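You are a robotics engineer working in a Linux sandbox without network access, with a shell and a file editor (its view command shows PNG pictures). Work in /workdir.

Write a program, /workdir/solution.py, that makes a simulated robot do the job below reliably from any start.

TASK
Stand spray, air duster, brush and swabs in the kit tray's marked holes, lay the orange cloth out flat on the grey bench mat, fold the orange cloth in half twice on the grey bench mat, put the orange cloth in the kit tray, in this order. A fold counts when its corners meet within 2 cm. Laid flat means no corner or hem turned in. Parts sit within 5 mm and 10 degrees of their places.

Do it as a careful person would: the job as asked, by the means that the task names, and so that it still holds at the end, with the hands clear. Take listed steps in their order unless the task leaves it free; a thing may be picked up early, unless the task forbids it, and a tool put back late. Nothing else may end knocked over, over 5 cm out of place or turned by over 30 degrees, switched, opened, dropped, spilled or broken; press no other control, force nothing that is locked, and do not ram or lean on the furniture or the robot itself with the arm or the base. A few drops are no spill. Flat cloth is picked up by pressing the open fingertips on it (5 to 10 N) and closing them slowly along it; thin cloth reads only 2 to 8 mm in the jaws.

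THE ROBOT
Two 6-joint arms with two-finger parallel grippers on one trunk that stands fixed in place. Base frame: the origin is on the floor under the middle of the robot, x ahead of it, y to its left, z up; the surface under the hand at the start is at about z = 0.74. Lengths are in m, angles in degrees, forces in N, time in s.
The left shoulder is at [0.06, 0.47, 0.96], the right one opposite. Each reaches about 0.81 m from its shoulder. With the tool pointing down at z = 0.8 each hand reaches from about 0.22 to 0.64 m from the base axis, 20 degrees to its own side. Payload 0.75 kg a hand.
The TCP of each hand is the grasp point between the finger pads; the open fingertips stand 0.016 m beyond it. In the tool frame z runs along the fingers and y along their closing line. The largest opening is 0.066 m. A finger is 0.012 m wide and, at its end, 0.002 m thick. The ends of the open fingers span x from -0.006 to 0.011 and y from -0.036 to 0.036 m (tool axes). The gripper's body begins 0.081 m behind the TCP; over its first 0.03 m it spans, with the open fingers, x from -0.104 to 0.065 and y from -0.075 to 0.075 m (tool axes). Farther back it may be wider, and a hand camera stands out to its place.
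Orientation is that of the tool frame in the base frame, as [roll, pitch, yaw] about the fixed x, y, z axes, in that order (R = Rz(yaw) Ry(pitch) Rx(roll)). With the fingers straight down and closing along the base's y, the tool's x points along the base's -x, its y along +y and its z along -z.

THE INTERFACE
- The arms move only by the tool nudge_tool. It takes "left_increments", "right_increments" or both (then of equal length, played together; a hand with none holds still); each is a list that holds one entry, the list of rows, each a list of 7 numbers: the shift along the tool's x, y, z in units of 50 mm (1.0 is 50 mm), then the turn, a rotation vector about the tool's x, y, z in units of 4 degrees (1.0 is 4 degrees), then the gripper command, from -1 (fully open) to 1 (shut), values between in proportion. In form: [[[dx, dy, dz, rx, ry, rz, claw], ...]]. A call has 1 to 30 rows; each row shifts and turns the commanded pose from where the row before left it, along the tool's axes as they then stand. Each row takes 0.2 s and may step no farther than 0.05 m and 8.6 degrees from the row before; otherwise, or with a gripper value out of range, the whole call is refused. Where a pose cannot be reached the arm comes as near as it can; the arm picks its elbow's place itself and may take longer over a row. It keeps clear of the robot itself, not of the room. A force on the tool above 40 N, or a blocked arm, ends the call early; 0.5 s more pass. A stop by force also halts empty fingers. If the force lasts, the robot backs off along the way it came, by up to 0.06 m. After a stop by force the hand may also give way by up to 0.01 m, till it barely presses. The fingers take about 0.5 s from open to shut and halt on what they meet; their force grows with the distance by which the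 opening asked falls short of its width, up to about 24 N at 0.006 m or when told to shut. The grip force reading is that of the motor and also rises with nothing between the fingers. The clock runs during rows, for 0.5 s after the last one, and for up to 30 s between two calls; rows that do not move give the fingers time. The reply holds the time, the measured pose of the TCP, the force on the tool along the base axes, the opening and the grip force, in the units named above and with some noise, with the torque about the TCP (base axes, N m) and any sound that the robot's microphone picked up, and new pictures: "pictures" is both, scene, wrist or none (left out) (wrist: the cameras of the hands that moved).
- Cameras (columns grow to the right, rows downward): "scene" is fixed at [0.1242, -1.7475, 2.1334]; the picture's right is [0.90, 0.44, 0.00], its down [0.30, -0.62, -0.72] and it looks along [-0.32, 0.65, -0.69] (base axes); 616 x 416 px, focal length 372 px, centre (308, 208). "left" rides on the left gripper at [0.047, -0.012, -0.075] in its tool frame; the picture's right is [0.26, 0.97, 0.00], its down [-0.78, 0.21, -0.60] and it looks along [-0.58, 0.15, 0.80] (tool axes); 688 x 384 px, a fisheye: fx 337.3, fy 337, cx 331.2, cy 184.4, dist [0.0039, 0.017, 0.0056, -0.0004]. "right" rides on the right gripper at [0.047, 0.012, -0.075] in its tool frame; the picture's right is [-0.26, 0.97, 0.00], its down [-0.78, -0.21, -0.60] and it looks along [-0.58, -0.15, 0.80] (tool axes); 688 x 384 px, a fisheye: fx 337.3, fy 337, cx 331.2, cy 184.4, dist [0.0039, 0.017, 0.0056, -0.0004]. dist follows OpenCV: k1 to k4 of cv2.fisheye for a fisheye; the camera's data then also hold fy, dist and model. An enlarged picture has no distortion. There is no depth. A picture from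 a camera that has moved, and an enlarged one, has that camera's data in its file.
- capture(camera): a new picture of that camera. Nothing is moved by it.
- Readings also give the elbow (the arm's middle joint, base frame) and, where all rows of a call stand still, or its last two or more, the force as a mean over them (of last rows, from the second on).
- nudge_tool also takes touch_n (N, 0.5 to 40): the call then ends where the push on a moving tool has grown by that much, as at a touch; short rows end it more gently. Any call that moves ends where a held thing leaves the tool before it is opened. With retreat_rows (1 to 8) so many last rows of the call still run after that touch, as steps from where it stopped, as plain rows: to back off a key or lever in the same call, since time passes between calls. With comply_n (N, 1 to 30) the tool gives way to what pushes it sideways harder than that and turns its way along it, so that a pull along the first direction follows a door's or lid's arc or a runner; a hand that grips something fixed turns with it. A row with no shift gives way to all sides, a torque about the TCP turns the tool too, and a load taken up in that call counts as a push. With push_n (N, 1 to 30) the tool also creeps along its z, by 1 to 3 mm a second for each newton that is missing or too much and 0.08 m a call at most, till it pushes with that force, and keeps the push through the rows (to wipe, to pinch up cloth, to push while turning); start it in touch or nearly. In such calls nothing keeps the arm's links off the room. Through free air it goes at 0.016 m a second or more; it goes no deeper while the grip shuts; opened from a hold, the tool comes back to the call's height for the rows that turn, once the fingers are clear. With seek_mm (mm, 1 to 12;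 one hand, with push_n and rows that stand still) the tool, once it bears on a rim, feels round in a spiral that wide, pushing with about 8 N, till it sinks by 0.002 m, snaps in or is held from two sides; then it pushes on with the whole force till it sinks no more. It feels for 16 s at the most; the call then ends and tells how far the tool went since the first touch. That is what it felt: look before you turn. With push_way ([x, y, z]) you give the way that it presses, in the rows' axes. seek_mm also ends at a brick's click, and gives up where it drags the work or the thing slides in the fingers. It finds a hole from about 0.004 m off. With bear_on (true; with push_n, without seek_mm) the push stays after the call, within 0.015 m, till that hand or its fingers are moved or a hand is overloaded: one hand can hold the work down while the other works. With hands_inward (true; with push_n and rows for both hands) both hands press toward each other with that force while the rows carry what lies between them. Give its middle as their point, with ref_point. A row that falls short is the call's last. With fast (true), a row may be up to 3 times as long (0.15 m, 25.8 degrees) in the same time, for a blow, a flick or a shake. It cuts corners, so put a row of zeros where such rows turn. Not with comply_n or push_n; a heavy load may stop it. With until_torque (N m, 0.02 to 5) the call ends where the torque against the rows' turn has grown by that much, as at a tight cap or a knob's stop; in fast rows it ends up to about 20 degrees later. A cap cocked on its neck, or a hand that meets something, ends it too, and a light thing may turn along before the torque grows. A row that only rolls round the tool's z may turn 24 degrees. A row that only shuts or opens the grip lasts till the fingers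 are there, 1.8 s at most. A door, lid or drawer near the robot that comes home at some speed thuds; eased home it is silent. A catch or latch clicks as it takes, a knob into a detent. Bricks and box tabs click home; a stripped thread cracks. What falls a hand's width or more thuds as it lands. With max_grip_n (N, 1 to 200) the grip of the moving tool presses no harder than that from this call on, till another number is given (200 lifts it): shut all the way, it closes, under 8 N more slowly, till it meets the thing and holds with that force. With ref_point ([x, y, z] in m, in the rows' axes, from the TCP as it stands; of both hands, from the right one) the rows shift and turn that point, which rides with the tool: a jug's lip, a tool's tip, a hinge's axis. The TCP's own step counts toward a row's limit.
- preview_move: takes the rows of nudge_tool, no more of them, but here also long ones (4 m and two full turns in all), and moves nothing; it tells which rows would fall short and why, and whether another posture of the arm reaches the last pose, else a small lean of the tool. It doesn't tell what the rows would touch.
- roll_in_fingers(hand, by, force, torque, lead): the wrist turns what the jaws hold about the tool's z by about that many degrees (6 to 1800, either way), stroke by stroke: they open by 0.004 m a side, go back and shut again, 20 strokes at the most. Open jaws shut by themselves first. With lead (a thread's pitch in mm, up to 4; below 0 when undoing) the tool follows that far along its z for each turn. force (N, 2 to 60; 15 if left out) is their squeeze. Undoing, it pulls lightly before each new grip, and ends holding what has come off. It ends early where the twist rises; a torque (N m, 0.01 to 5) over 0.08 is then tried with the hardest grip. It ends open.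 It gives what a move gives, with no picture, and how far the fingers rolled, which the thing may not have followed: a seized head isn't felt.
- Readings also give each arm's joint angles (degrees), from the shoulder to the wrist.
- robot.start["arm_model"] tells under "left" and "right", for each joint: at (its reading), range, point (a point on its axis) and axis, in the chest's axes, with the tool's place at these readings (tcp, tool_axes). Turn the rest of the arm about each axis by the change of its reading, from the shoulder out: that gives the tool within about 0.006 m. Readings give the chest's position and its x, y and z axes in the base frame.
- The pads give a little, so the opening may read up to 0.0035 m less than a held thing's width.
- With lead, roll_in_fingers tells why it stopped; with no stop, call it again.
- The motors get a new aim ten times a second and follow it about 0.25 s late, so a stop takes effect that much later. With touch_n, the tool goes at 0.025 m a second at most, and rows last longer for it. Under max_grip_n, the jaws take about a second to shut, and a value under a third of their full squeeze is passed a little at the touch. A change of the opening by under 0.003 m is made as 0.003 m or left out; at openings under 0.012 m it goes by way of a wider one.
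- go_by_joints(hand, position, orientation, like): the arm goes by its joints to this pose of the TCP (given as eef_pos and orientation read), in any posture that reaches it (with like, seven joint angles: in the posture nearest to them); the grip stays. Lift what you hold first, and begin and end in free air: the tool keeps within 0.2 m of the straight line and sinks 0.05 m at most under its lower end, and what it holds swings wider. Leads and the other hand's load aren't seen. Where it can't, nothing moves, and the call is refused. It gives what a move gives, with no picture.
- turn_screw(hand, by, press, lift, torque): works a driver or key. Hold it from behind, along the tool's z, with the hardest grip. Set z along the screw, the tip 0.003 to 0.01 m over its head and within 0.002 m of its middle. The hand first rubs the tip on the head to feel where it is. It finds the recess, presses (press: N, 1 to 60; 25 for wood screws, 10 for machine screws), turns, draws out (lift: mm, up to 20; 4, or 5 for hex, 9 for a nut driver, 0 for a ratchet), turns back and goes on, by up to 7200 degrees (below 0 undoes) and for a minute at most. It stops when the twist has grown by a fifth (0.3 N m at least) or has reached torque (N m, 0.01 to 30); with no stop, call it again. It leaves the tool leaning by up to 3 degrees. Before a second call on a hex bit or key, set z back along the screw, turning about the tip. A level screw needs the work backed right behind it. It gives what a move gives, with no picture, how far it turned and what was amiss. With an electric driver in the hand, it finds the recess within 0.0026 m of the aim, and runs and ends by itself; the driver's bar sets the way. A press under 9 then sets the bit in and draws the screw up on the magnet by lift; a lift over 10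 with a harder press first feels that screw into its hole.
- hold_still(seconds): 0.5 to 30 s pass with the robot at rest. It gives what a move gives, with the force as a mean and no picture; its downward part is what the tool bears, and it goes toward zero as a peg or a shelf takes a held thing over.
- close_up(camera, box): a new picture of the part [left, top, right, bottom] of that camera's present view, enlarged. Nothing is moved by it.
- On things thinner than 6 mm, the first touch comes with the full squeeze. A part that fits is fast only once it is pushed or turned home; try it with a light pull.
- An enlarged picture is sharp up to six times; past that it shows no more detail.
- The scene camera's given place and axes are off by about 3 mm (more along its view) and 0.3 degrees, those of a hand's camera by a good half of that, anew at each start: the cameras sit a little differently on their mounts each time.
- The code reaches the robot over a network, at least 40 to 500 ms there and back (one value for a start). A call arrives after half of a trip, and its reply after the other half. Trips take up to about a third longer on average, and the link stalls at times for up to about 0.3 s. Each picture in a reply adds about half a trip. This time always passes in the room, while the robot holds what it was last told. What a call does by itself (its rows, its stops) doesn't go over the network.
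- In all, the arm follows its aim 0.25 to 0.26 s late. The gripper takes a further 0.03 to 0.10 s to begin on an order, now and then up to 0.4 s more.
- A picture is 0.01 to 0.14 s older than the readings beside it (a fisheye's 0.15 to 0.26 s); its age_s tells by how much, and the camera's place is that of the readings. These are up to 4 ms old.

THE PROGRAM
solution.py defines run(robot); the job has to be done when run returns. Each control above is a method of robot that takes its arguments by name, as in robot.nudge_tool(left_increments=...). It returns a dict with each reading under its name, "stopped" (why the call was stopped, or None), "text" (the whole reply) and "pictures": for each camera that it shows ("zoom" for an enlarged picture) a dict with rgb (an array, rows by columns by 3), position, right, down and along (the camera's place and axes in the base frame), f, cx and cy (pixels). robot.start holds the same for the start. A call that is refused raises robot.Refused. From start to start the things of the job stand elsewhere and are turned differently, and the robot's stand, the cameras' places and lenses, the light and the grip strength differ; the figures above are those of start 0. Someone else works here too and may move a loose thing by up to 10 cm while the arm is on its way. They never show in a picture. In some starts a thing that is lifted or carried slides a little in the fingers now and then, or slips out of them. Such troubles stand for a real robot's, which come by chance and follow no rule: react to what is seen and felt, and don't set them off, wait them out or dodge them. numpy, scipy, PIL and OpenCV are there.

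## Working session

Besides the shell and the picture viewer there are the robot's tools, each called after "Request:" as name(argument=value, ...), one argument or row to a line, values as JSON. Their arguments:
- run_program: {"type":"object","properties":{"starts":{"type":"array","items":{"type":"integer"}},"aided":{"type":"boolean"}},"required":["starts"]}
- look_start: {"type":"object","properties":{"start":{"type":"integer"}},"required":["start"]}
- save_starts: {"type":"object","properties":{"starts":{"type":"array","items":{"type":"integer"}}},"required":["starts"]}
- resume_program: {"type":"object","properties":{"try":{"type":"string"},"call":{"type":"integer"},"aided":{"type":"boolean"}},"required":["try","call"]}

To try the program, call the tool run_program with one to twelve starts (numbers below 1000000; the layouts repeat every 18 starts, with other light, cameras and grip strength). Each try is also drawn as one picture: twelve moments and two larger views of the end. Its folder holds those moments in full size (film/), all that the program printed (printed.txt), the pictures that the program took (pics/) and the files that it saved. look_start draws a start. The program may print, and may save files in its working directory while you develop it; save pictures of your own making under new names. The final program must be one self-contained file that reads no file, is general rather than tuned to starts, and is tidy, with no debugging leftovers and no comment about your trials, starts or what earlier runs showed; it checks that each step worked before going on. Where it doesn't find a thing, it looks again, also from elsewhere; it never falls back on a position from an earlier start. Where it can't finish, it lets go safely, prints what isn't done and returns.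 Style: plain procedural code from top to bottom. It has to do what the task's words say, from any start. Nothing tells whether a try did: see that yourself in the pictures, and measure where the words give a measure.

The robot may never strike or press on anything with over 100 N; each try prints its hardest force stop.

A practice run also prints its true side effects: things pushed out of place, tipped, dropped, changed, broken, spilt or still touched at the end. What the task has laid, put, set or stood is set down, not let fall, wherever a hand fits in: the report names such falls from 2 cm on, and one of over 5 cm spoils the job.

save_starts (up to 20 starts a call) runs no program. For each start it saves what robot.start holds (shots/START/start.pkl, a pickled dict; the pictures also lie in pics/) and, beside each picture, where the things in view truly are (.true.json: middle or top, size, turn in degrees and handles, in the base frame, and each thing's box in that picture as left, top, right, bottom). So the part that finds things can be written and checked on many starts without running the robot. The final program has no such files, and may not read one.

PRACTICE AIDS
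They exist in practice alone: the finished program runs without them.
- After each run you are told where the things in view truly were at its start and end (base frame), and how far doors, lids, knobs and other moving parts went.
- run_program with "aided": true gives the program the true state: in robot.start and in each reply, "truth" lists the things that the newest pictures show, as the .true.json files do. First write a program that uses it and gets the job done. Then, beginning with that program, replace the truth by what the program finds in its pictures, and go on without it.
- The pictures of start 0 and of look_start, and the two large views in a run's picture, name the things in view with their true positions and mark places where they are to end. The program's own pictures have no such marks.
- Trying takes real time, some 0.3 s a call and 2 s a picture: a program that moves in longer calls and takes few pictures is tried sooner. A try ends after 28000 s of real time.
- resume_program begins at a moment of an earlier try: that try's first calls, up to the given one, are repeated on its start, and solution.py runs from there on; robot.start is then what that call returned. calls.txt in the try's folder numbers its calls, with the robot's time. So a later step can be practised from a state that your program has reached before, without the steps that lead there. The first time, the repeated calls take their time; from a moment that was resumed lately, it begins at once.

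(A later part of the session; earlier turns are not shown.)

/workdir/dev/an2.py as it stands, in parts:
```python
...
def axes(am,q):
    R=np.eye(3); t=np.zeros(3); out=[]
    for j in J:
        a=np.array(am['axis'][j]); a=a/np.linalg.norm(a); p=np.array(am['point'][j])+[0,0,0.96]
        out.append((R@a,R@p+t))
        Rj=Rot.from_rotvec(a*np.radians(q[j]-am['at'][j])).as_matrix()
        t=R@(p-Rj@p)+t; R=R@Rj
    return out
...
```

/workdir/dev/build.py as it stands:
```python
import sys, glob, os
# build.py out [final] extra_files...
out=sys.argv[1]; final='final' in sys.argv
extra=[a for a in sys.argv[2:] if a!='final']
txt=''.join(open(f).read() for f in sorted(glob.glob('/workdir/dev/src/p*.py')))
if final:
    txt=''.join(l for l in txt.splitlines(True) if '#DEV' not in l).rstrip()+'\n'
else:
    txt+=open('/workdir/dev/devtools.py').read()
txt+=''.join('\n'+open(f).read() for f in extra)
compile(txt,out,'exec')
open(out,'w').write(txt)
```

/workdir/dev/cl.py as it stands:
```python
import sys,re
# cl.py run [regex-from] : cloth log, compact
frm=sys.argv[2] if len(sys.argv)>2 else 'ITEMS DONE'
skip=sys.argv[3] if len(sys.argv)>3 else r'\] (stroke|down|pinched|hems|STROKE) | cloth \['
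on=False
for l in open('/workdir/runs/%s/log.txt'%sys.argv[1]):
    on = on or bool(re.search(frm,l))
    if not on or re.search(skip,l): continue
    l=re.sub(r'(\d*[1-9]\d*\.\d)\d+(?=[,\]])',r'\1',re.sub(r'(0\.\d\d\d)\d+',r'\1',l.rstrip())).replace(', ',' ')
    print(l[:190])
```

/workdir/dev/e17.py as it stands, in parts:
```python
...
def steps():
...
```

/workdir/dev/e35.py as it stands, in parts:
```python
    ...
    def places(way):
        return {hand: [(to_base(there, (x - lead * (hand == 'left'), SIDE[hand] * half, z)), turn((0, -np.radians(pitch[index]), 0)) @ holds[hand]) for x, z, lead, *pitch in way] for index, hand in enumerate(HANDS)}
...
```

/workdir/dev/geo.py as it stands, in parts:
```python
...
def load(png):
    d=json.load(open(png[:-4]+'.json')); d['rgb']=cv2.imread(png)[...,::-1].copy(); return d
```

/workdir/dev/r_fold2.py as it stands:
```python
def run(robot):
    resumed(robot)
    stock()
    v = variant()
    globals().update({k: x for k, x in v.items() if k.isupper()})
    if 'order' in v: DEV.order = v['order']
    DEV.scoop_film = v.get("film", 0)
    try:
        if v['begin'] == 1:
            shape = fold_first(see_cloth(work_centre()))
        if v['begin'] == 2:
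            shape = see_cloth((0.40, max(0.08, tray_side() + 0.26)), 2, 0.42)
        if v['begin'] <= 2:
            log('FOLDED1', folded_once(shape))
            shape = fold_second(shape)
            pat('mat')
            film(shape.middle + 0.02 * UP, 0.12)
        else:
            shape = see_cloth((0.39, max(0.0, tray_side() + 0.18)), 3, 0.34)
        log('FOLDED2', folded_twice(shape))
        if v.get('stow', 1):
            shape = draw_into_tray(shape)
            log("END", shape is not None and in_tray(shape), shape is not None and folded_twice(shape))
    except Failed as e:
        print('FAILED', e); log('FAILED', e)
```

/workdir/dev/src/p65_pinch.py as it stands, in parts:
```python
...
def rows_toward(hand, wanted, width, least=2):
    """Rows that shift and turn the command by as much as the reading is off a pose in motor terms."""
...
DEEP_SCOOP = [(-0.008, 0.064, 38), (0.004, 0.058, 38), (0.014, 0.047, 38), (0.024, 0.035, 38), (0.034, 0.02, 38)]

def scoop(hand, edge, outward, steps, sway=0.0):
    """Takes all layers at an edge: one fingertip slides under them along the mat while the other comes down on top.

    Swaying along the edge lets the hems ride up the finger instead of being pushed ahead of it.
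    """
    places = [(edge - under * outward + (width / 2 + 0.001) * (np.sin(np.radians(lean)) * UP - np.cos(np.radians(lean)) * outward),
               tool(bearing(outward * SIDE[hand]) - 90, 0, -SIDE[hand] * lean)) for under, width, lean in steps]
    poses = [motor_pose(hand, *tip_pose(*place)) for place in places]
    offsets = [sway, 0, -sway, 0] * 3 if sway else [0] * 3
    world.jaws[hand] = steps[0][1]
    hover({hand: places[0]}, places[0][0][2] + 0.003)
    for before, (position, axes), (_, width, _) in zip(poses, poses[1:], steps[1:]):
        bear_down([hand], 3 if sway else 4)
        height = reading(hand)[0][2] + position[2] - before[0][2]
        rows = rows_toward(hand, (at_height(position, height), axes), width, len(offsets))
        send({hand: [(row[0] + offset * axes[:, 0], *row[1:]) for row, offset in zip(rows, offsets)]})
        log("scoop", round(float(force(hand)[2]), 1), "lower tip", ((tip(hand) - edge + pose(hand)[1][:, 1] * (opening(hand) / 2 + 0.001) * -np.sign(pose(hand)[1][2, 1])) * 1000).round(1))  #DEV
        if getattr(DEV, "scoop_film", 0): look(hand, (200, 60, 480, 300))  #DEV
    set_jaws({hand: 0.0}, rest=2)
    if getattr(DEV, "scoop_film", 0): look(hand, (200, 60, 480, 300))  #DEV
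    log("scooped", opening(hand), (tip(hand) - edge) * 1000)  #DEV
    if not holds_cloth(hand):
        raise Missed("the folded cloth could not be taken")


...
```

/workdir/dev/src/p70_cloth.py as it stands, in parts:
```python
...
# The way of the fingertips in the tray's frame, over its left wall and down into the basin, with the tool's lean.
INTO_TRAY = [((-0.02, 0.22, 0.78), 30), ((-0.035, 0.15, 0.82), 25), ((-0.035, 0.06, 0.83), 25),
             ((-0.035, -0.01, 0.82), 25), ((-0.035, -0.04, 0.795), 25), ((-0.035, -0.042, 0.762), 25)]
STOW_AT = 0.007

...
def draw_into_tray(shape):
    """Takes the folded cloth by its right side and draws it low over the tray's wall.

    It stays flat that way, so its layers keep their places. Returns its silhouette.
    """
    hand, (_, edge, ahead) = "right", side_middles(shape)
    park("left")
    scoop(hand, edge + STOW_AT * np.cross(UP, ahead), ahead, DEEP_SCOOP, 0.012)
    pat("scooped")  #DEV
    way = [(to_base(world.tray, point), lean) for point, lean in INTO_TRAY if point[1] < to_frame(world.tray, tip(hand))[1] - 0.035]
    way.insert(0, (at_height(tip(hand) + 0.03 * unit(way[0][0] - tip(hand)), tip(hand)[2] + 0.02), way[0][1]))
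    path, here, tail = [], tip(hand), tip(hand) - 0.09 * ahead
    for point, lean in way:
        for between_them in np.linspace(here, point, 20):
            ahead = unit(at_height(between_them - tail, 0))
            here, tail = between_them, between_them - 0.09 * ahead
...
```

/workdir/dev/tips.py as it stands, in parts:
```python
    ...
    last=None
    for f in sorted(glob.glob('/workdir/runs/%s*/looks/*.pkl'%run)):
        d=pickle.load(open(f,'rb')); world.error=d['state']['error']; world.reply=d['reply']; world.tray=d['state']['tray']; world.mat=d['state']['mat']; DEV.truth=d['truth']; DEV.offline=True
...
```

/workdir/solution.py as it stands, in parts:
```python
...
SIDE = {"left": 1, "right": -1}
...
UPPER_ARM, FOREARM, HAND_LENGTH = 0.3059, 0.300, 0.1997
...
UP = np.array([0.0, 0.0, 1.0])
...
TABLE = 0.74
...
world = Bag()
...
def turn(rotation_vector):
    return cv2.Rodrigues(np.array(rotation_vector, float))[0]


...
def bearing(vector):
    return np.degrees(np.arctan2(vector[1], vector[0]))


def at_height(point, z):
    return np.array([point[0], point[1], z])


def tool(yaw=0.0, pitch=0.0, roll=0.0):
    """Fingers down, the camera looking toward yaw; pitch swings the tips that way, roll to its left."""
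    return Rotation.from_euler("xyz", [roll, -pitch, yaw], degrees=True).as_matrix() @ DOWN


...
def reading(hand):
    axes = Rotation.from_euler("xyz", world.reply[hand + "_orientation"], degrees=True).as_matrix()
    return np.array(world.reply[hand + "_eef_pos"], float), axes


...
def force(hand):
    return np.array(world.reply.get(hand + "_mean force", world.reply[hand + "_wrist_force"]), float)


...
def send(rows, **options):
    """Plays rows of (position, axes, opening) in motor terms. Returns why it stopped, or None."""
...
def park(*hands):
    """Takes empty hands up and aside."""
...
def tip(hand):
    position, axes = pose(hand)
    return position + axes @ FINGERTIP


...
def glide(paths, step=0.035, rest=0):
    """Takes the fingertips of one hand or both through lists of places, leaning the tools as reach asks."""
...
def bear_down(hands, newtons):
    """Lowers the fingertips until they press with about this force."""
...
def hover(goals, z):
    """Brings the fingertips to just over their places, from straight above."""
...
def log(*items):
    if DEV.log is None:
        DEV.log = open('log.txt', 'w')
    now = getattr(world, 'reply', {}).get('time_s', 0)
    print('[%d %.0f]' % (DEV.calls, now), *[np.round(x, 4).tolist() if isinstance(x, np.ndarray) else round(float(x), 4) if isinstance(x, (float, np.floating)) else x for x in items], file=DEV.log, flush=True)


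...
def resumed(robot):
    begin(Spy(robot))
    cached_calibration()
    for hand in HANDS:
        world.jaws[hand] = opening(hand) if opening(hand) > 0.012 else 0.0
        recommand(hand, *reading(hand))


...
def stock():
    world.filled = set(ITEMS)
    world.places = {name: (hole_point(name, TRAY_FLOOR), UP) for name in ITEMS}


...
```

View /workdir/pics/m.png

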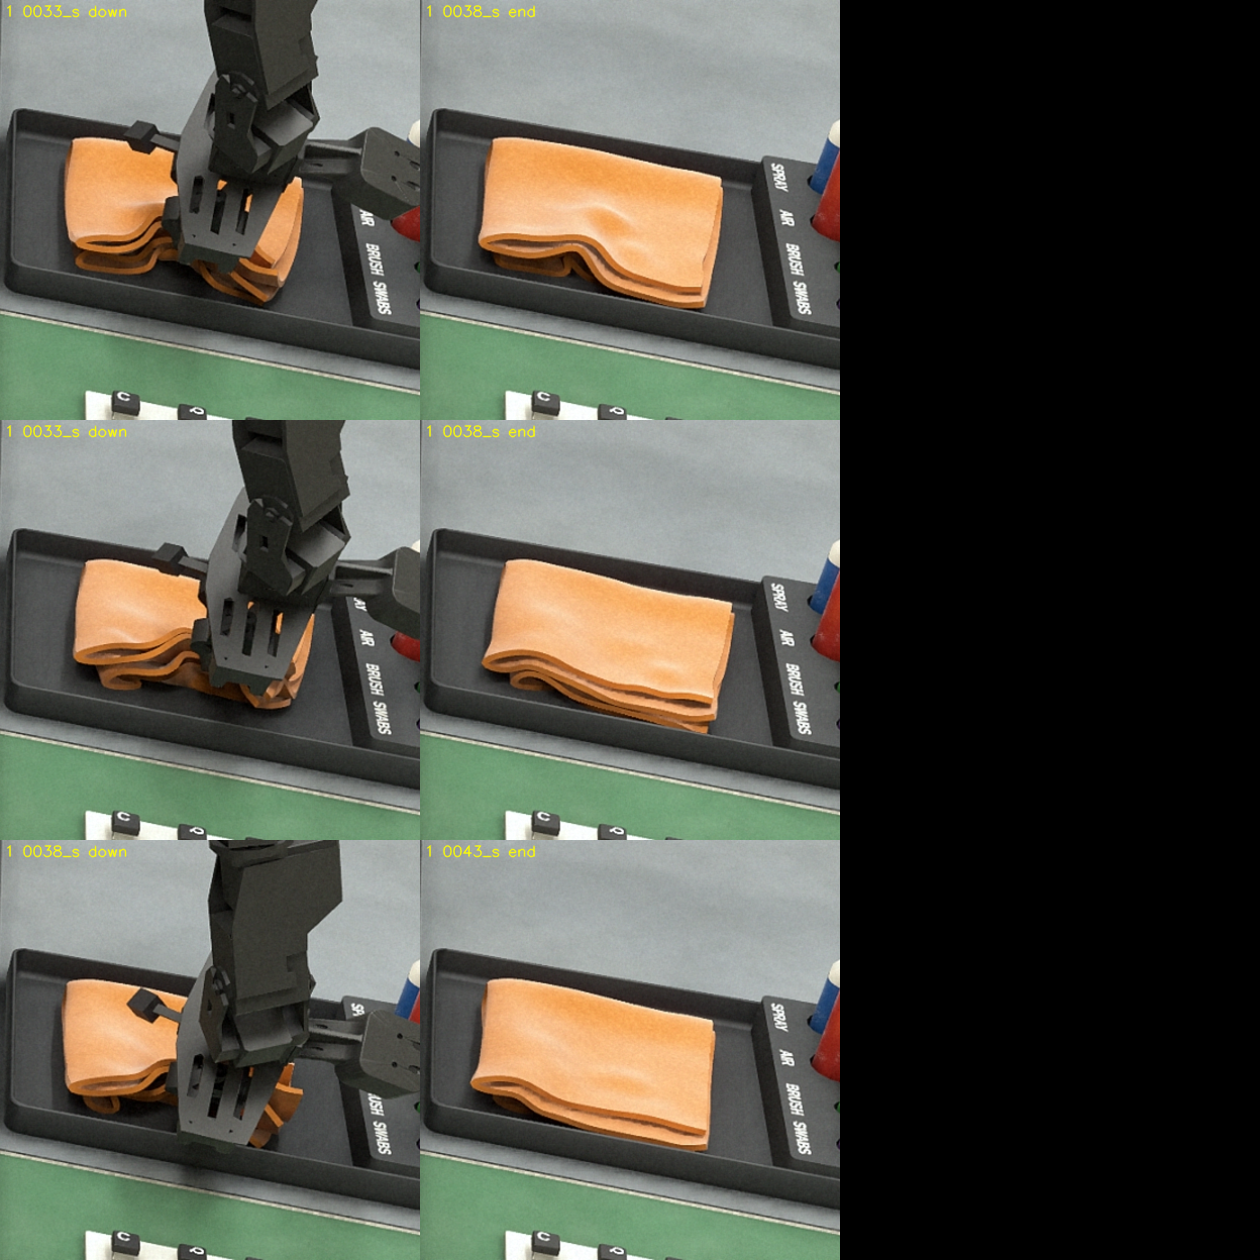

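```bash
cd /workdir
python3 - <<'E'
p='dev/src/p65_pinch.py'; s=open(p).read()
s=s.replace('''        send({hand: [(row[0] + offset * axes[:, 0], *row[1:]) for row, offset in zip(rows, offsets)]})
''','''        send({hand: [(*swung(*row[:2], angle), row[2]) for row, angle in zip(rows, angles)]})
''').replace('len(offsets))','len(angles))').replace('offsets = [sway, 0, -sway, 0] * 3 if sway else [0] * 3','angles = np.radians([sway, 0, -sway, 0] * 3 if sway else [0] * 3)')
s=s.replace('''def scoop(hand''','''def swung(position, axes, angle):
    """A pose swung about the wrist, across the closing line of the jaws."""
    turned = axes @ turn((0, angle, 0))
    return position + HAND_LENGTH * (turned - axes)[:, 2], turned


def scoop(hand''')
open(p,'w').write(s)
p='dev/src/p70_cloth.py'; s=open(p).read()
s=s.replace('ahead, DEEP_SCOOP, 0.012)','ahead, DEEP_SCOOP, SWAY)').replace('STOW_AT = 0.007','STOW_AT = 0.016\nSWAY = 3.0')
a=s.index('INTO_TRAY = ['); b=s.index('STOW_AT =')
s=s[:a]+'''INTO_TRAY = [((-0.01, 0.22, 0.78), 38), ((-0.026, 0.15, 0.82), 38), ((-0.026, 0.06, 0.83), 38),
             ((-0.026, -0.01, 0.82), 38), ((-0.026, -0.036, 0.795), 38), ((-0.026, -0.038, 0.762), 38)]
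'''+s[b:]
open(p,'w').write(s)
E
python3 dev/build.py solution.py dev/r_fold2.py
cat > dev/queue.txt <<'E'
dict(begin=3,order=[1,2,3,0],film=1)
dict(begin=3,order=[1,2,3,0],STOW_AT=0.007)
dict(begin=3,order=[1,2,3,0],INTO_TRAY=[((-0.01,0.22,0.78),38),((-0.026,0.15,0.82),38),((-0.026,0.06,0.83),38),((-0.026,0.01,0.82),38),((-0.026,-0.018,0.79),38),((-0.026,-0.04,0.762),38)])
E
```

```text
(no output)
```

Request:
resume_program(
  try="093_start1",
  call=391,
  aided=true,
)

```text
start 1: the program ran to its end; ended at 596 s after 63 calls; force stops 3, the hardest at 40 N; side effects: none; picture: runs/098_start1/film.png
truly, at the start (base frame, m): screen spray bottle middle [0.314, 0.157, 0.795], turned 107.0 degrees; air duster can middle [0.245, 0.18, 0.802], turned -127.0 degrees; keyboard brush middle [0.448, 0.263, 0.788], turned -86.0 degrees; swab tube middle [0.531, 0.11, 0.783], turned 111.0 degrees; orange cloth middle [0.376, -0.032, 0.763], its own corners [[0.288, 0.024, 0.752], [0.365, -0.059, 0.742], [0.334, -0.094, 0.794], [0.448, 0.08, 0.743]], 27% lying open; grey bench mat top [0.484, -0.048, 0.74], turned -90.0 degrees; kit tray top [0.315, -0.29, 0.744], turned -90.0 degrees; kit tray middle [0.355, -0.29, 0.757], turned -90.0 degrees
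truly, at the end (base frame, m): screen spray bottle middle [0.473, -0.213, 0.799], turned 85.0 degrees; air duster can middle [0.472, -0.268, 0.806], turned -171.0 degrees; keyboard brush middle [0.472, -0.322, 0.792], turned 93.0 degrees; swab tube middle [0.472, -0.37, 0.787], turned -18.0 degrees; orange cloth middle [0.318, -0.257, 0.761], its own corners [[0.379, -0.351, 0.76], [0.371, -0.236, 0.746], [0.367, -0.362, 0.747], [0.374, -0.369, 0.759]], 29% lying open; grey bench mat top [0.484, -0.048, 0.74], turned -90.0 degrees; kit tray top [0.315, -0.29, 0.744], turned -90.0 degrees; kit tray middle [0.355, -0.29, 0.757], turned -90.0 degrees; key cap middle [0.275, -0.527, 0.757], turned 0.0 degrees; key cap middle [0.315, -0.527, 0.757], turned -90.0 degrees; key cap middle [0.355, -0.527, 0.757], turned -90.0 degrees; key cap middle [0.395, -0.527, 0.757], turned -90.0 degrees; key cap middle [0.275, -0.565, 0.757], turned -90.0 degrees; key cap middle [0.315, -0.565, 0.757], turned -90.0 degrees; key cap middle [0.355, -0.565, 0.757], turned 0.0 degrees; key cap middle [0.435, -0.527, 0.757], turned -90.0 degrees
```

Request:
resume_program(
  try="093_start1",
  call=391,
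  aided=true,
)

```text
start 1: the program ran to its end; ended at 591 s after 53 calls; force stops 4, the hardest at 40 N; side effects: none; picture: runs/099_start1/film.png
truly, at the start (base frame, m): screen spray bottle middle [0.314, 0.157, 0.795], turned 107.0 degrees; air duster can middle [0.245, 0.18, 0.802], turned -127.0 degrees; keyboard brush middle [0.448, 0.263, 0.788], turned -86.0 degrees; swab tube middle [0.531, 0.11, 0.783], turned 111.0 degrees; orange cloth middle [0.376, -0.032, 0.763], its own corners [[0.288, 0.024, 0.752], [0.365, -0.059, 0.742], [0.334, -0.094, 0.794], [0.448, 0.08, 0.743]], 27% lying open; grey bench mat top [0.484, -0.048, 0.74], turned -90.0 degrees; kit tray top [0.315, -0.29, 0.744], turned -90.0 degrees; kit tray middle [0.355, -0.29, 0.757], turned -90.0 degrees
truly, at the end (base frame, m): screen spray bottle middle [0.473, -0.213, 0.799], turned 85.0 degrees; air duster can middle [0.472, -0.268, 0.806], turned -171.0 degrees; keyboard brush middle [0.472, -0.322, 0.792], turned 93.0 degrees; swab tube middle [0.472, -0.37, 0.787], turned -18.0 degrees; orange cloth middle [0.331, -0.258, 0.764], its own corners [[0.388, -0.352, 0.762], [0.387, -0.221, 0.746], [0.386, -0.355, 0.747], [0.389, -0.363, 0.759]], 28% lying open; grey bench mat top [0.484, -0.048, 0.74], turned -90.0 degrees; kit tray top [0.315, -0.29, 0.744], turned -90.0 degrees; kit tray middle [0.355, -0.29, 0.757], turned -90.0 degrees; key cap middle [0.275, -0.527, 0.757], turned 0.0 degrees; key cap middle [0.315, -0.527, 0.757], turned -90.0 degrees; key cap middle [0.355, -0.527, 0.757], turned -90.0 degrees; key cap middle [0.395, -0.527, 0.757], turned -90.0 degrees; key cap middle [0.275, -0.565, 0.757], turned -90.0 degrees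; key cap middle [0.315, -0.565, 0.757], turned -90.0 degrees; key cap middle [0.355, -0.565, 0.757], turned 0.0 degrees; key cap middle [0.435, -0.527, 0.757], turned -90.0 degrees
```

Request:
resume_program(
  try="093_start1",
  call=391,
  aided=true,
)

```text
start 1: the program ran to its end; ended at 588 s after 50 calls; force stops 3, the hardest at 40 N; side effects: none; picture: runs/100_start1/film.png
truly, at the start (base frame, m): screen spray bottle middle [0.314, 0.157, 0.795], turned 107.0 degrees; air duster can middle [0.245, 0.18, 0.802], turned -127.0 degrees; keyboard brush middle [0.448, 0.263, 0.788], turned -86.0 degrees; swab tube middle [0.531, 0.11, 0.783], turned 111.0 degrees; orange cloth middle [0.376, -0.032, 0.763], its own corners [[0.288, 0.024, 0.752], [0.365, -0.059, 0.742], [0.334, -0.094, 0.794], [0.448, 0.08, 0.743]], 27% lying open; grey bench mat top [0.484, -0.048, 0.74], turned -90.0 degrees; kit tray top [0.315, -0.29, 0.744], turned -90.0 degrees; kit tray middle [0.355, -0.29, 0.757], turned -90.0 degrees
truly, at the end (base frame, m): screen spray bottle middle [0.473, -0.213, 0.799], turned 85.0 degrees; air duster can middle [0.472, -0.268, 0.806], turned -171.0 degrees; keyboard brush middle [0.472, -0.322, 0.792], turned 93.0 degrees; swab tube middle [0.472, -0.37, 0.787], turned -18.0 degrees; orange cloth middle [0.324, -0.254, 0.759], its own corners [[0.381, -0.353, 0.761], [0.426, -0.159, 0.752], [0.379, -0.358, 0.747], [0.381, -0.367, 0.76]], 33% lying open; grey bench mat top [0.484, -0.048, 0.74], turned -90.0 degrees; kit tray top [0.315, -0.29, 0.744], turned -90.0 degrees; kit tray middle [0.355, -0.29, 0.757], turned -90.0 degrees; key cap middle [0.275, -0.527, 0.757], turned 0.0 degrees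; key cap middle [0.315, -0.527, 0.757], turned -90.0 degrees; key cap middle [0.355, -0.527, 0.757], turned -90.0 degrees; key cap middle [0.275, -0.565, 0.757], turned -90.0 degrees; key cap middle [0.395, -0.527, 0.757], turned -90.0 degrees; key cap middle [0.315, -0.565, 0.757], turned -90.0 degrees; key cap middle [0.355, -0.565, 0.757], turned 0.0 degrees; key cap middle [0.435, -0.527, 0.757], turned -90.0 degrees
```

```bash
cd /workdir; for r in 098 099 100; do python3 dev/cl.py ${r}_start1 "FOLDED2" | grep -v "TRUE\|FOLDED2\|END"| cut -c1-130; echo; done
cat > dev/tags.py <<'E'
import sys,glob,pickle,cv2,numpy as np
# tags.py cols size tag[,tag] run... : scene zooms with these tags -> pics/m.png
cols,size,tags=int(sys.argv[1]),int(sys.argv[2]),sys.argv[3].split(',')
ims=[]
for pat in sys.argv[4:]:
  for run in sorted(glob.glob('/workdir/runs/'+pat)):
    for f in sorted(glob.glob(run+'/looks/*.pkl')):
        d=pickle.load(open(f,'rb'))
        if d['tag'] in tags:
            im=cv2.imdecode(d['png'],1); im=cv2.resize(im,(size,int(size*0.68)),interpolation=cv2.INTER_AREA)
            cv2.putText(im,run.split('/')[-1]+' '+f.split('/')[-1][:6]+' '+d['tag'],(3,14),0,0.45,(0,255,255),1); ims.append(im)
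while len(ims)%cols: ims.append(np.zeros_like(ims[0]))
cv2.imwrite('/workdir/pics/m.png',np.vstack([np.hstack(ims[i:i+cols]) for i in range(0,len(ims),cols)]))
E
python3 dev/tags.py 3 480 end 098_start1 099_start1 100_start1
```

```text
[10 543] STOP stopped in row 4 (right hand): the force on the tool passed its limit at 40 N (the readings are from after the stop)
[10 545] scoop 0.7 lower tip [-0.5 -8.0 -0.8]
[18 550] STOP stopped in row 4 (right hand): the force on the tool passed its limit at 40 N (the readings are from after the stop)
[18 552] scoop 1.3 lower tip [-1.2 -4.1 -0.9]
[28 559] STOP stopped in row 5 (right hand): the force on the tool passed its limit at 40 N (the readings are from after the stop)
[28 561] scoop 1.4 lower tip [0.0 2.6 -0.8]
[36 569] scoop 4.0 lower tip [5.2 28.8 -0.9]
[39 571] scooped 0.008 [6.6 39.7 8.4]
[39 571] PAT scooped K [464 -79 762] x [0 -2 3 0] y [-1 -8 -1 9] z [3 15 35 35] SPREAD 17 0.25 0.776 tips [[319 299 1017] [415 -59
[41 574] PAT steer K [438 -102 771] x [4 -6 4 -1] y [1 -8 -2 8] z [9 22 46 46] SPREAD 16 0.25 0.787 tips [[319 299 1017] [389 -78 
[45 578] PAT steer K [364 -181 827] x [0 -10 6 5] y [-4 -5 -1 10] z [64 76 104 105] SPREAD 20 0.22 0.845 tips [[319 299 1017] [329
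[49 582] PAT steer K [377 -250 813] x [-3 -10 8 5] y [22 -17 -7 2] z [7 73 107 104] SPREAD 39 0.23 0.855 tips [[319 299 1017] [334
[52 585] PAT steer K [375 -302 801] x [-2 -11 8 6] y [70 -33 -24 -14] z [7 58 88 90] SPREAD 103 0.25 0.841 tips [[319 299 1017] [3
[54 587] PAT steer K [378 -318 784] x [-5 -7 8 5] y [85 -38 -28 -19] z [7 34 67 67] SPREAD 123 0.28 0.816 tips [[319 299 1017] [33
[56 589] PAT steer K [374 -325 758] x [-1 -7 4 4] y [91 -36 -35 -20] z [6 7 29 29] SPREAD 127 0.28 0.801 tips [[319 299 1018] [329
[58 591] PAT opened K [374 -326 755] x [-2 -8 3 6] y [93 -33 -38 -21] z [6 7 24 22] SPREAD 131 0.29 0.801 tips [[319 299 1018] [33
[59 592] PAT off K [375 -326 753] x [-2 -6 1 6] y [93 -33 -39 -21] z [6 7 19 20] SPREAD 133 0.29 0.801 tips [[319 299 1018] [329 -
[62 595] SEEN cover 0.32 mid [326 -254] sides [136 216 148 164] diag [245 226] bends [71 71 43 53] dent 0 bulge 20 turn -6 PART
[62 595] PAT end K [375 -326 753] x [-2 -6 1 6] y [93 -33 -39 -21] z [6 7 19 20] SPREAD 133 0.29 0.801 tips [[319 299 1018] [272 -

[10 543] STOP stopped in row 4 (right hand): the force on the tool passed its limit at 40 N (the readings are from after the stop)
[10 545] scoop 0.5 lower tip [-1.1 -8.9 -0.8]
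[15 548] STOP stopped in row 8 (right hand): the force on the tool passed its limit at 40 N (the readings are from after the stop)
[15 550] scoop 2.1 lower tip [-0.9 -0.5 -0.7]
[22 556] STOP stopped in row 4 (right hand): the force on the tool passed its limit at 40 N (the readings are from after the stop)
[22 557] scoop 2.0 lower tip [-1.2 2.9 -0.9]
[29 562] STOP stopped in row 8 (right hand): the force on the tool passed its limit at 40 N (the readings are from after the stop)
[29 565] scoop 2.1 lower tip [-1.3 17.6 -0.8]
[30 567] scooped 0.008 [0.613 28.6 9.5]
[30 567] PAT scooped K [465 -86 758] x [2 0 2 -4] y [6 -5 -6 6] z [3 8 26 34] SPREAD 13 0.26 0.774 tips [[319 299 1017] [400 -70 7
[32 569] PAT steer K [443 -115 771] x [0 0 2 -2] y [2 -6 -6 10] z [6 27 43 49] SPREAD 16 0.25 0.79 tips [[319 299 1017] [381 -88 7
[35 572] PAT steer K [370 -193 813] x [-4 -6 2 9] y [1 -5 -6 11] z [48 68 83 93] SPREAD 21 0.22 0.841 tips [[319 299 1017] [330 -1
[39 577] PAT steer K [390 -251 810] x [0 -3 2 2] y [34 -16 -16 -2] z [7 78 96 99] SPREAD 50 0.23 0.852 tips [[319 299 1017] [333 -
[42 580] PAT steer K [391 -298 803] x [-2 -1 4 0] y [81 -31 -31 -20] z [7 68 87 90] SPREAD 112 0.26 0.841 tips [[319 299 1017] [33
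[44 582] PAT steer K [393 -313 784] x [-5 0 4 1] y [95 -36 -35 -24] z [6 43 62 66] SPREAD 131 0.27 0.814 tips [[319 299 1017] [332
[46 584] PAT steer K [389 -319 758] x [-1 -1 2 0] y [101 -34 -39 -28] z [6 7 26 31] SPREAD 140 0.28 0.797 tips [[319 299 1017] [32
[48 586] PAT opened K [389 -320 753] x [-1 -1 2 0] y [102 -32 -40 -29] z [6 7 19 21] SPREAD 142 0.28 0.797 tips [[319 299 1017] [3
[49 587] PAT off K [390 -320 754] x [-1 -1 2 1] y [102 -32 -40 -29] z [6 7 19 22] SPREAD 142 0.28 0.797 tips [[319 299 1017] [329 
[52 590] SEEN cover 0.31 mid [339 -253] sides [141 222 149 160] diag [253 221] bends [66 73 79 54] dent 1 bulge 24 turn -3 PART
[52 590] PAT end K [390 -320 754] x [-1 -1 2 1] y [102 -32 -40 -29] z [6 7 19 22] SPREAD 142 0.28 0.797 tips [[319 299 1017] [272 

[10 543] STOP stopped in row 5 (right hand): the force on the tool passed its limit at 40 N (the readings are from after the stop)
[10 545] scoop 1.7 lower tip [2.8 -6.0 -0.9]
[18 551] STOP stopped in row 4 (right hand): the force on the tool passed its limit at 40 N (the readings are from after the stop)
[18 552] scoop 1.9 lower tip [1.5 -2.9 -0.9]
[25 558] STOP stopped in row 5 (right hand): the force on the tool passed its limit at 40 N (the readings are from after the stop)
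[25 559] scoop 2.5 lower tip [3.0 3.5 -0.9]
[26 562] scoop 1.2 lower tip [1.4 30.3 4.6]
[27 564] scooped 0.007 [1.8 41.5 13.0]
[27 564] PAT scooped K [464 -83 760] x [5 -2 -1 -3] y [4 -5 -5 7] z [3 17 28 32] SPREAD 12 0.25 0.778 tips [[319 299 1017] [410 -5
[29 566] PAT steer K [447 -100 773] x [21 -7 -5 -9] y [19 -10 -10 1] z [3 32 48 49] SPREAD 40 0.27 0.794 tips [[319 299 1017] [389
[33 570] PAT steer K [389 -158 804] x [79 -33 -25 -20] y [80 -31 -33 -17] z [3 67 90 97] SPREAD 157 0.29 0.842 tips [[319 299 1017
[37 575] PAT steer K [400 -215 816] x [48 -21 -15 -12] y [125 -50 -49 -26] z [3 84 105 112] SPREAD 188 0.29 0.856 tips [[319 299 1
[39 577] PAT steer K [398 -257 810] x [40 -16 -12 -12] y [136 -53 -53 -30] z [3 78 96 103] SPREAD 197 0.3 0.847 tips [[319 299 101
[41 579] PAT steer K [397 -284 784] x [35 -14 -9 -12] y [136 -53 -52 -31] z [3 42 61 68] SPREAD 195 0.31 0.812 tips [[319 299 1017
[43 581] PAT steer K [393 -302 766] x [35 -11 -9 -14] y [146 -52 -56 -39] z [12 17 34 43] SPREAD 206 0.32 0.789 tips [[319 299 101
[45 583] PAT opened K [394 -306 756] x [34 -12 -10 -11] y [150 -49 -58 -44] z [12 7 22 21] SPREAD 212 0.33 0.789 tips [[319 299 10
[46 584] PAT off K [394 -306 755] x [33 -12 -10 -10] y [150 -49 -58 -44] z [12 7 20 21] SPREAD 212 0.33 0.789 tips [[319 299 1017]
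[49 587] SEEN cover 0.34 mid [328 -249] sides [143 224 159 159] diag [258 225] bends [75 71 30 41] dent 0 bulge 30 turn -9 PART
[49 587] PAT end K [394 -306 755] x [33 -12 -10 -10] y [150 -49 -58 -44] z [12 7 20 21] SPREAD 212 0.33 0.789 tips [[319 299 1017]
```

View /workdir/pics/m.png

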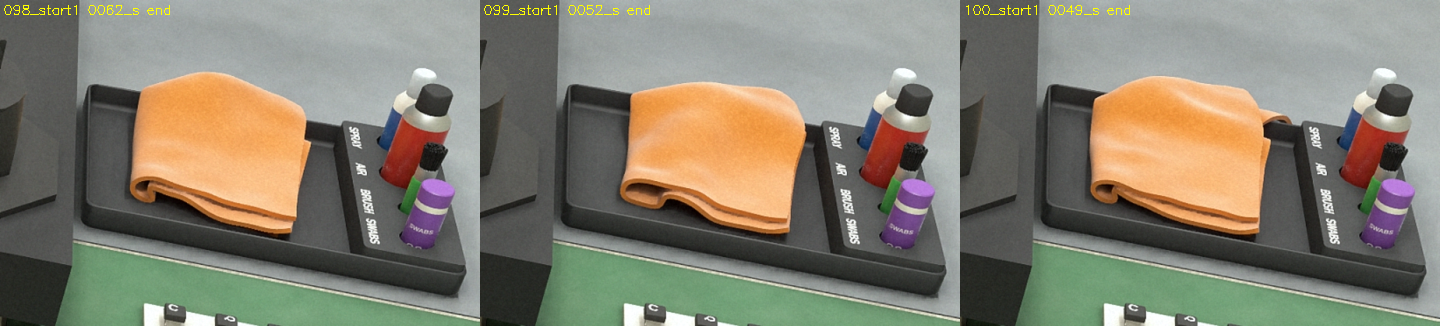

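```bash
cd /workdir
cat > dev/e41.py <<'E'
def run(robot):
    resumed(robot)
    stock()
    hand = "right"
    park("left")
    lean, width = 38, 0.064
    outward = np.array([0, -1.0, 0])
    edge = np.array([0.405, -0.098, TABLE])
    for slope, amp in ((0, 0.012), (0.3, 0.012), (-0.3, 0.012)):
        place = (edge + 0.012 * outward + (width / 2 + 0.001) * (np.sin(np.radians(lean)) * UP - np.cos(np.radians(lean)) * outward), tool(bearing(outward * SIDE[hand]) - 90, 0, -SIDE[hand] * lean))
        world.jaws[hand] = width
        hover({hand: place}, place[0][2] + 0.003)
        bear_down([hand], 3)
        p0, a0 = world.command[hand]
        t0 = tip(hand)
        log('slope', slope, 'F', force(hand), 'cmd-read', (p0 - reading(hand)[0]) * 1000)
        for s in [-0.5, -1, -0.5, 0, 0.5, 1, 0.5, 0, -1, 1, -1, 0]:
            st = send({hand: [(p0 + s * amp * np.array([1, 0, slope]), a0, width)]})
            log(s, 'F', force(hand).round(1), 'tip', ((tip(hand) - t0) * 1000).round(1), 'J', np.array(world.reply['right_joint angles'])[[0, 1, 3]])
            if st: break
        glide({hand: [(tip(hand) + 0.03 * UP, place[1])]})
E
python3 dev/build.py solution.py dev/e41.py
```

```text
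(no output)
```

Request:
resume_program(
  try="093_start1",
  call=391,
  aided=true,
)

```text
start 1: the program ran to its end; ended at 579 s after 50 calls; force stops 1, the hardest at 40 N; side effects: none; picture: runs/101_start1/film.png
truly, at the start (base frame, m): screen spray bottle middle [0.314, 0.157, 0.795], turned 107.0 degrees; air duster can middle [0.245, 0.18, 0.802], turned -127.0 degrees; keyboard brush middle [0.448, 0.263, 0.788], turned -86.0 degrees; swab tube middle [0.531, 0.11, 0.783], turned 111.0 degrees; orange cloth middle [0.376, -0.032, 0.763], its own corners [[0.288, 0.024, 0.752], [0.365, -0.059, 0.742], [0.334, -0.094, 0.794], [0.448, 0.08, 0.743]], 27% lying open; grey bench mat top [0.484, -0.048, 0.74], turned -90.0 degrees; kit tray top [0.315, -0.29, 0.744], turned -90.0 degrees; kit tray middle [0.355, -0.29, 0.757], turned -90.0 degrees
truly, at the end (base frame, m): screen spray bottle middle [0.473, -0.213, 0.799], turned 85.0 degrees; air duster can middle [0.472, -0.268, 0.806], turned -171.0 degrees; keyboard brush middle [0.472, -0.322, 0.792], turned 93.0 degrees; swab tube middle [0.472, -0.37, 0.787], turned -18.0 degrees; orange cloth middle [0.393, -0.017, 0.752], its own corners [[0.462, -0.085, 0.764], [0.468, -0.083, 0.743], [0.465, -0.095, 0.746], [0.465, -0.096, 0.761]], 27% lying open; grey bench mat top [0.484, -0.048, 0.74], turned -90.0 degrees; kit tray top [0.315, -0.29, 0.744], turned -90.0 degrees; kit tray middle [0.355, -0.29, 0.757], turned -90.0 degrees; key cap middle [0.395, -0.527, 0.757], turned -90.0 degrees; key cap middle [0.435, -0.527, 0.757], turned -90.0 degrees; key cap middle [0.355, -0.527, 0.757], turned -90.0 degrees; key cap middle [0.315, -0.527, 0.757], turned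 -90.0 degrees
```

```bash
cd /workdir; cat runs/101_start1/log.txt
```

```text
[6 541] slope 0 F [-5.4, -5.1, 7.6] cmd-read [5.6462, 4.2379, 3.6104]
[7 542] -0.5 F [0.4, -2.0, 9.0] tip [1.5, 0.7, 0.0] J [37.7, 37.9, 101.9]
[8 543] -1 F [6.2, 3.6, 3.8] tip [1.3, 0.5, 0.0] J [37.9, 37.6, 102.7]
[9 544] -0.5 F [0.2, -0.7, 3.5] tip [0.5, 0.1, 0.2] J [37.9, 37.6, 102.5]
[10 545] 0 F [-6.4, -7.5, 9.8] tip [1.1, 0.2, -0.1] J [37.7, 38.0, 101.7]
[11 545] 0.5 F [-5.2, -4.1, 5.3] tip [4.3, 1.7, -0.1] J [37.4, 38.6, 100.4]
[12 546] 1 F [-7.2, -5.3, 8.1] tip [7.7, 3.5, 0.2] J [37.2, 39.2, 99.0]
[13 547] 0.5 F [-1.9, -2.7, 10.9] tip [9.6, 3.5, -0.2] J [37.1, 39.3, 99.1]
[14 548] 0 F [4.1, 3.4, 4.7] tip [8.9, 3.4, -0.0] J [37.4, 38.9, 100.1]
[15 549] -1 F [6.2, 3.8, 3.3] tip [4.7, -0.9, 0.3] J [37.5, 37.8, 102.4]
[16 550] 1 F [-7.2, -6.5, 9.0] tip [8.6, 1.2, 0.2] J [37.0, 39.0, 99.4]
[17 550] -1 F [7.3, 2.2, 4.4] tip [4.9, -2.2, 0.1] J [37.4, 37.7, 102.6]
[18 551] 0 F [-4.0, -5.2, 6.4] tip [3.6, -2.7, 0.2] J [37.3, 37.9, 101.8]
[22 555] slope 0.3 F [-4.7, -3.8, 5.8] cmd-read [3.913, 6.0847, 3.6971]
[23 556] -0.5 F [-1.6, -6.7, 13.4] tip [1.3, 0.6, 0.1] J [37.7, 38.4, 101.0]
[24 557] -1 F [2.0, -1.7, 11.3] tip [1.0, 0.8, 0.2] J [37.9, 38.0, 101.9]
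[25 558] -0.5 F [-0.8, -1.0, 3.2] tip [0.5, 1.1, 0.2] J [38.0, 38.1, 101.6]
[26 559] 0 F [-4.8, -5.2, 6.7] tip [0.9, 0.8, 0.1] J [37.8, 38.4, 100.7]
[27 559] 0.5 F [-3.8, -3.5, 2.9] tip [3.5, 3.2, 0.3] J [37.7, 39.0, 99.4]
[28 560] 1 F [-2.5, -2.7, 1.5] tip [9.4, 2.6, 0.9] J [37.2, 39.4, 98.3]
[29 561] 0.5 F [1.0, -0.6, 2.9] tip [9.6, 2.6, 0.1] J [37.3, 39.4, 98.5]
[30 562] 0 F [5.0, 1.7, 5.7] tip [9.5, 2.3, -0.0] J [37.3, 39.2, 99.2]
[31 563] -1 F [7.2, 2.3, 6.0] tip [7.2, 0.2, 0.2] J [37.5, 38.3, 101.3]
[32 564] 1 F [-1.8, -2.1, 0.4] tip [9.0, 3.3, 0.9] J [37.4, 39.4, 98.2]
[33 564] -1 F [7.1, 3.7, 5.6] tip [7.6, 1.0, 0.1] J [37.6, 38.4, 101.1]
[34 565] 0 F [-0.2, -3.1, 3.8] tip [4.8, 0.1, 0.2] J [37.6, 38.5, 100.5]
[38 569] slope -0.3 F [-2.3, -5.0, 6.1] cmd-read [2.6855, 5.5208, 3.6329]
[39 570] -0.5 F [1.8, -1.3, 7.0] tip [0.5, 1.1, 0.2] J [37.9, 38.0, 101.8]
[40 571] -1 F [6.0, 3.0, 2.5] tip [-1.6, -0.2, -0.1] J [38.1, 37.5, 102.7]
[41 572] -0.5 F [-0.6, -2.3, 2.0] tip [-2.8, -0.4, 0.0] J [38.1, 37.4, 102.7]
[42 573] 0 F [-7.4, -9.7, 12.8] tip [-1.5, 0.9, 0.1] J [37.9, 37.9, 101.9]
[43 574] 0.5 F [-8.6, -8.4, 14.0] tip [1.7, 3.2, 0.1] J [37.7, 38.5, 100.6]
[44 574] 1 F [-12.2, -11.0, 18.0] tip [4.7, 4.5, 0.2] J [37.5, 39.1, 99.5]
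[45 575] 0.5 F [-5.7, -6.1, 15.1] tip [5.1, 4.7, 0.1] J [37.5, 39.1, 99.6]
[46 576] 0 F [2.4, 0.4, 6.1] tip [3.9, 4.5, 0.2] J [37.8, 38.6, 100.5]
[47 577] -1 F [5.7, 2.2, 2.7] tip [-1.6, -0.3, -0.0] J [38.1, 37.5, 102.8]
[48 577] STOP stopped in row 1 (right hand): the force on the tool passed its limit at 40 N (the readings are from after the stop); the commanded pose is now the measured one
[48 578] 1 F [-0.6, -0.9, 5.7] tip [5.0, 3.4, 0.2] J [37.3, 38.9, 99.9]
```

```bash
cd /workdir
python3 - <<'E'
p='dev/src/p65_pinch.py'; s=open(p).read()
a=s.index('def swung('); b=s.index('def scoop(')
s=s[:a]+s[b:]
a=s.index('    angles = np.radians([sway'); b=s.index('        log("scoop", round')
s=s[:a]+'''    # Going away from the shoulder, the fingertip would dig in unless it is eased.
    aside = np.cross(UP, outward)
    offsets = np.outer([-1, 0, 1, 0] * 3, sway * (aside * np.sign(aside[0]) + 0.25 * UP))
    world.jaws[hand] = steps[0][1]
    hover({hand: places[0]}, places[0][0][2] + 0.003)
    for before, (position, axes), (_, width, _) in zip(poses, poses[1:], steps[1:]):
        bear_down([hand], 4)
        height = reading(hand)[0][2] + position[2] - before[0][2]
        if sway:
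            start, wide = world.command[hand], world.jaws[hand]
            goal = at_height(position, start[0][2] + position[2] - before[0][2])
            send({hand: [(start[0] + share * (goal - start[0]) + offset, axes, wide + share * (width - wide))
                         for share, offset in zip(np.arange(1, 13) / 12, offsets)]})
        else:
            send({hand: rows_toward(hand, (at_height(position, height), axes), width, 3)})
'''+s[b:]
open(p,'w').write(s)
p='dev/src/p70_cloth.py'; s=open(p).read()
s=s.replace('SWAY = 3.0','SWAY = 0.012')
open(p,'w').write(s)
E
python3 dev/build.py solution.py dev/r_fold2.py
cat > dev/queue.txt <<'E'
dict(begin=3,order=[1,2,3,0],film=1)
dict(begin=3,order=[1,2,3,0],STOW_AT=0.007)
dict(begin=3,order=[1,2,3,0],INTO_TRAY=[((-0.01,0.22,0.78),38),((-0.026,0.15,0.82),38),((-0.026,0.06,0.83),38),((-0.026,0.01,0.82),38),((-0.026,-0.018,0.79),38),((-0.026,-0.04,0.762),38)])
E
cat > dev/st.sh <<'E'
# compact stow log
for r in "$@"; do echo "== $r"; python3 /workdir/dev/cl.py $r "FOLDED2" | grep -v "TRUE\|FOLDED2\|PAT off\|PAT opened" | awk '/PAT steer/{n++; if(n==3||n>=6)print; next}{print}' | sed 's/tips \[\[[0-9 -]*\]//' | cut -c1-130; done
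E
```

```text
(no output)
```

Request:
resume_program(
  try="093_start1",
  call=391,
  aided=true,
)

```text
start 1: the program ran to its end; ended at 584 s after 43 calls; force stops 0; side effects: none; picture: runs/102_start1/film.png
truly, at the start (base frame, m): screen spray bottle middle [0.314, 0.157, 0.795], turned 107.0 degrees; air duster can middle [0.245, 0.18, 0.802], turned -127.0 degrees; keyboard brush middle [0.448, 0.263, 0.788], turned -86.0 degrees; swab tube middle [0.531, 0.11, 0.783], turned 111.0 degrees; orange cloth middle [0.376, -0.032, 0.763], its own corners [[0.288, 0.024, 0.752], [0.365, -0.059, 0.742], [0.334, -0.094, 0.794], [0.448, 0.08, 0.743]], 27% lying open; grey bench mat top [0.484, -0.048, 0.74], turned -90.0 degrees; kit tray top [0.315, -0.29, 0.744], turned -90.0 degrees; kit tray middle [0.355, -0.29, 0.757], turned -90.0 degrees
truly, at the end (base frame, m): screen spray bottle middle [0.473, -0.213, 0.799], turned 85.0 degrees; air duster can middle [0.472, -0.268, 0.806], turned -171.0 degrees; keyboard brush middle [0.472, -0.322, 0.792], turned 93.0 degrees; swab tube middle [0.472, -0.37, 0.787], turned -18.0 degrees; orange cloth middle [0.315, -0.277, 0.758], its own corners [[0.376, -0.361, 0.766], [0.374, -0.346, 0.747], [0.374, -0.362, 0.747], [0.377, -0.368, 0.762]], 26% lying open; grey bench mat top [0.484, -0.048, 0.74], turned -90.0 degrees; kit tray top [0.315, -0.29, 0.744], turned -90.0 degrees; kit tray middle [0.355, -0.29, 0.757], turned -90.0 degrees; key cap middle [0.275, -0.527, 0.757], turned 0.0 degrees; key cap middle [0.315, -0.527, 0.757], turned -90.0 degrees; key cap middle [0.355, -0.527, 0.757], turned -90.0 degrees; key cap middle [0.275, -0.565, 0.757], turned -90.0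 degrees; key cap middle [0.395, -0.527, 0.757], turned -90.0 degrees; key cap middle [0.315, -0.565, 0.757], turned -90.0 degrees; key cap middle [0.355, -0.565, 0.757], turned 0.0 degrees; key cap middle [0.435, -0.527, 0.757], turned -90.0 degrees
```

Request:
resume_program(
  try="093_start1",
  call=391,
  aided=true,
)

```text
start 1: the program ran to its end; ended at 582 s after 38 calls; force stops 0; side effects: none; picture: runs/103_start1/film.png
truly, at the start (base frame, m): screen spray bottle middle [0.314, 0.157, 0.795], turned 107.0 degrees; air duster can middle [0.245, 0.18, 0.802], turned -127.0 degrees; keyboard brush middle [0.448, 0.263, 0.788], turned -86.0 degrees; swab tube middle [0.531, 0.11, 0.783], turned 111.0 degrees; orange cloth middle [0.376, -0.032, 0.763], its own corners [[0.288, 0.024, 0.752], [0.365, -0.059, 0.742], [0.334, -0.094, 0.794], [0.448, 0.08, 0.743]], 27% lying open; grey bench mat top [0.484, -0.048, 0.74], turned -90.0 degrees; kit tray top [0.315, -0.29, 0.744], turned -90.0 degrees; kit tray middle [0.355, -0.29, 0.757], turned -90.0 degrees
truly, at the end (base frame, m): screen spray bottle middle [0.473, -0.213, 0.799], turned 85.0 degrees; air duster can middle [0.472, -0.268, 0.806], turned -171.0 degrees; keyboard brush middle [0.472, -0.322, 0.792], turned 93.0 degrees; swab tube middle [0.472, -0.37, 0.787], turned -18.0 degrees; orange cloth middle [0.327, -0.262, 0.76], its own corners [[0.384, -0.364, 0.762], [0.363, -0.226, 0.747], [0.38, -0.363, 0.747], [0.383, -0.373, 0.758]], 29% lying open; grey bench mat top [0.484, -0.048, 0.74], turned -90.0 degrees; kit tray top [0.315, -0.29, 0.744], turned -90.0 degrees; kit tray middle [0.355, -0.29, 0.757], turned -90.0 degrees; key cap middle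 [0.275, -0.527, 0.757], turned 0.0 degrees; key cap middle [0.315, -0.527, 0.757], turned -90.0 degrees; key cap middle [0.355, -0.527, 0.757], turned -90.0 degrees; key cap middle [0.395, -0.527, 0.757], turned -90.0 degrees; key cap middle [0.275, -0.565, 0.757], turned -90.0 degrees; key cap middle [0.315, -0.565, 0.757], turned -90.0 degrees; key cap middle [0.355, -0.565, 0.757], turned 0.0 degrees; key cap middle [0.435, -0.527, 0.757], turned -90.0 degrees
```

Request:
resume_program(
  try="093_start1",
  call=391,
  aided=true,
)

```text
start 1: the program ran to its end; ended at 584 s after 37 calls; force stops 0; side effects: none; picture: runs/104_start1/film.png
truly, at the start (base frame, m): screen spray bottle middle [0.314, 0.157, 0.795], turned 107.0 degrees; air duster can middle [0.245, 0.18, 0.802], turned -127.0 degrees; keyboard brush middle [0.448, 0.263, 0.788], turned -86.0 degrees; swab tube middle [0.531, 0.11, 0.783], turned 111.0 degrees; orange cloth middle [0.376, -0.032, 0.763], its own corners [[0.288, 0.024, 0.752], [0.365, -0.059, 0.742], [0.334, -0.094, 0.794], [0.448, 0.08, 0.743]], 27% lying open; grey bench mat top [0.484, -0.048, 0.74], turned -90.0 degrees; kit tray top [0.315, -0.29, 0.744], turned -90.0 degrees; kit tray middle [0.355, -0.29, 0.757], turned -90.0 degrees
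truly, at the end (base frame, m): screen spray bottle middle [0.473, -0.213, 0.799], turned 85.0 degrees; air duster can middle [0.472, -0.268, 0.806], turned -171.0 degrees; keyboard brush middle [0.472, -0.322, 0.792], turned 93.0 degrees; swab tube middle [0.472, -0.37, 0.787], turned -18.0 degrees; orange cloth middle [0.318, -0.277, 0.758], its own corners [[0.377, -0.36, 0.766], [0.379, -0.346, 0.747], [0.379, -0.361, 0.747], [0.379, -0.369, 0.763]], 26% lying open; grey bench mat top [0.484, -0.048, 0.74], turned -90.0 degrees; kit tray top [0.315, -0.29, 0.744], turned -90.0 degrees; kit tray middle [0.355, -0.29, 0.757], turned -90.0 degrees; key cap middle [0.275, -0.527, 0.757], turned 0.0 degrees; key cap middle [0.315, -0.527, 0.757], turned -90.0 degrees; key cap middle [0.355, -0.527, 0.757], turned -90.0 degrees; key cap middle [0.395, -0.527, 0.757], turned -90.0 degrees; key cap middle [0.275, -0.565, 0.757], turned -90.0 degrees; key cap middle [0.315, -0.565, 0.757], turned -90.0 degrees; key cap middle [0.355, -0.565, 0.757], turned 0.0 degrees; key cap middle [0.435, -0.527, 0.757], turned -90.0 degrees
```

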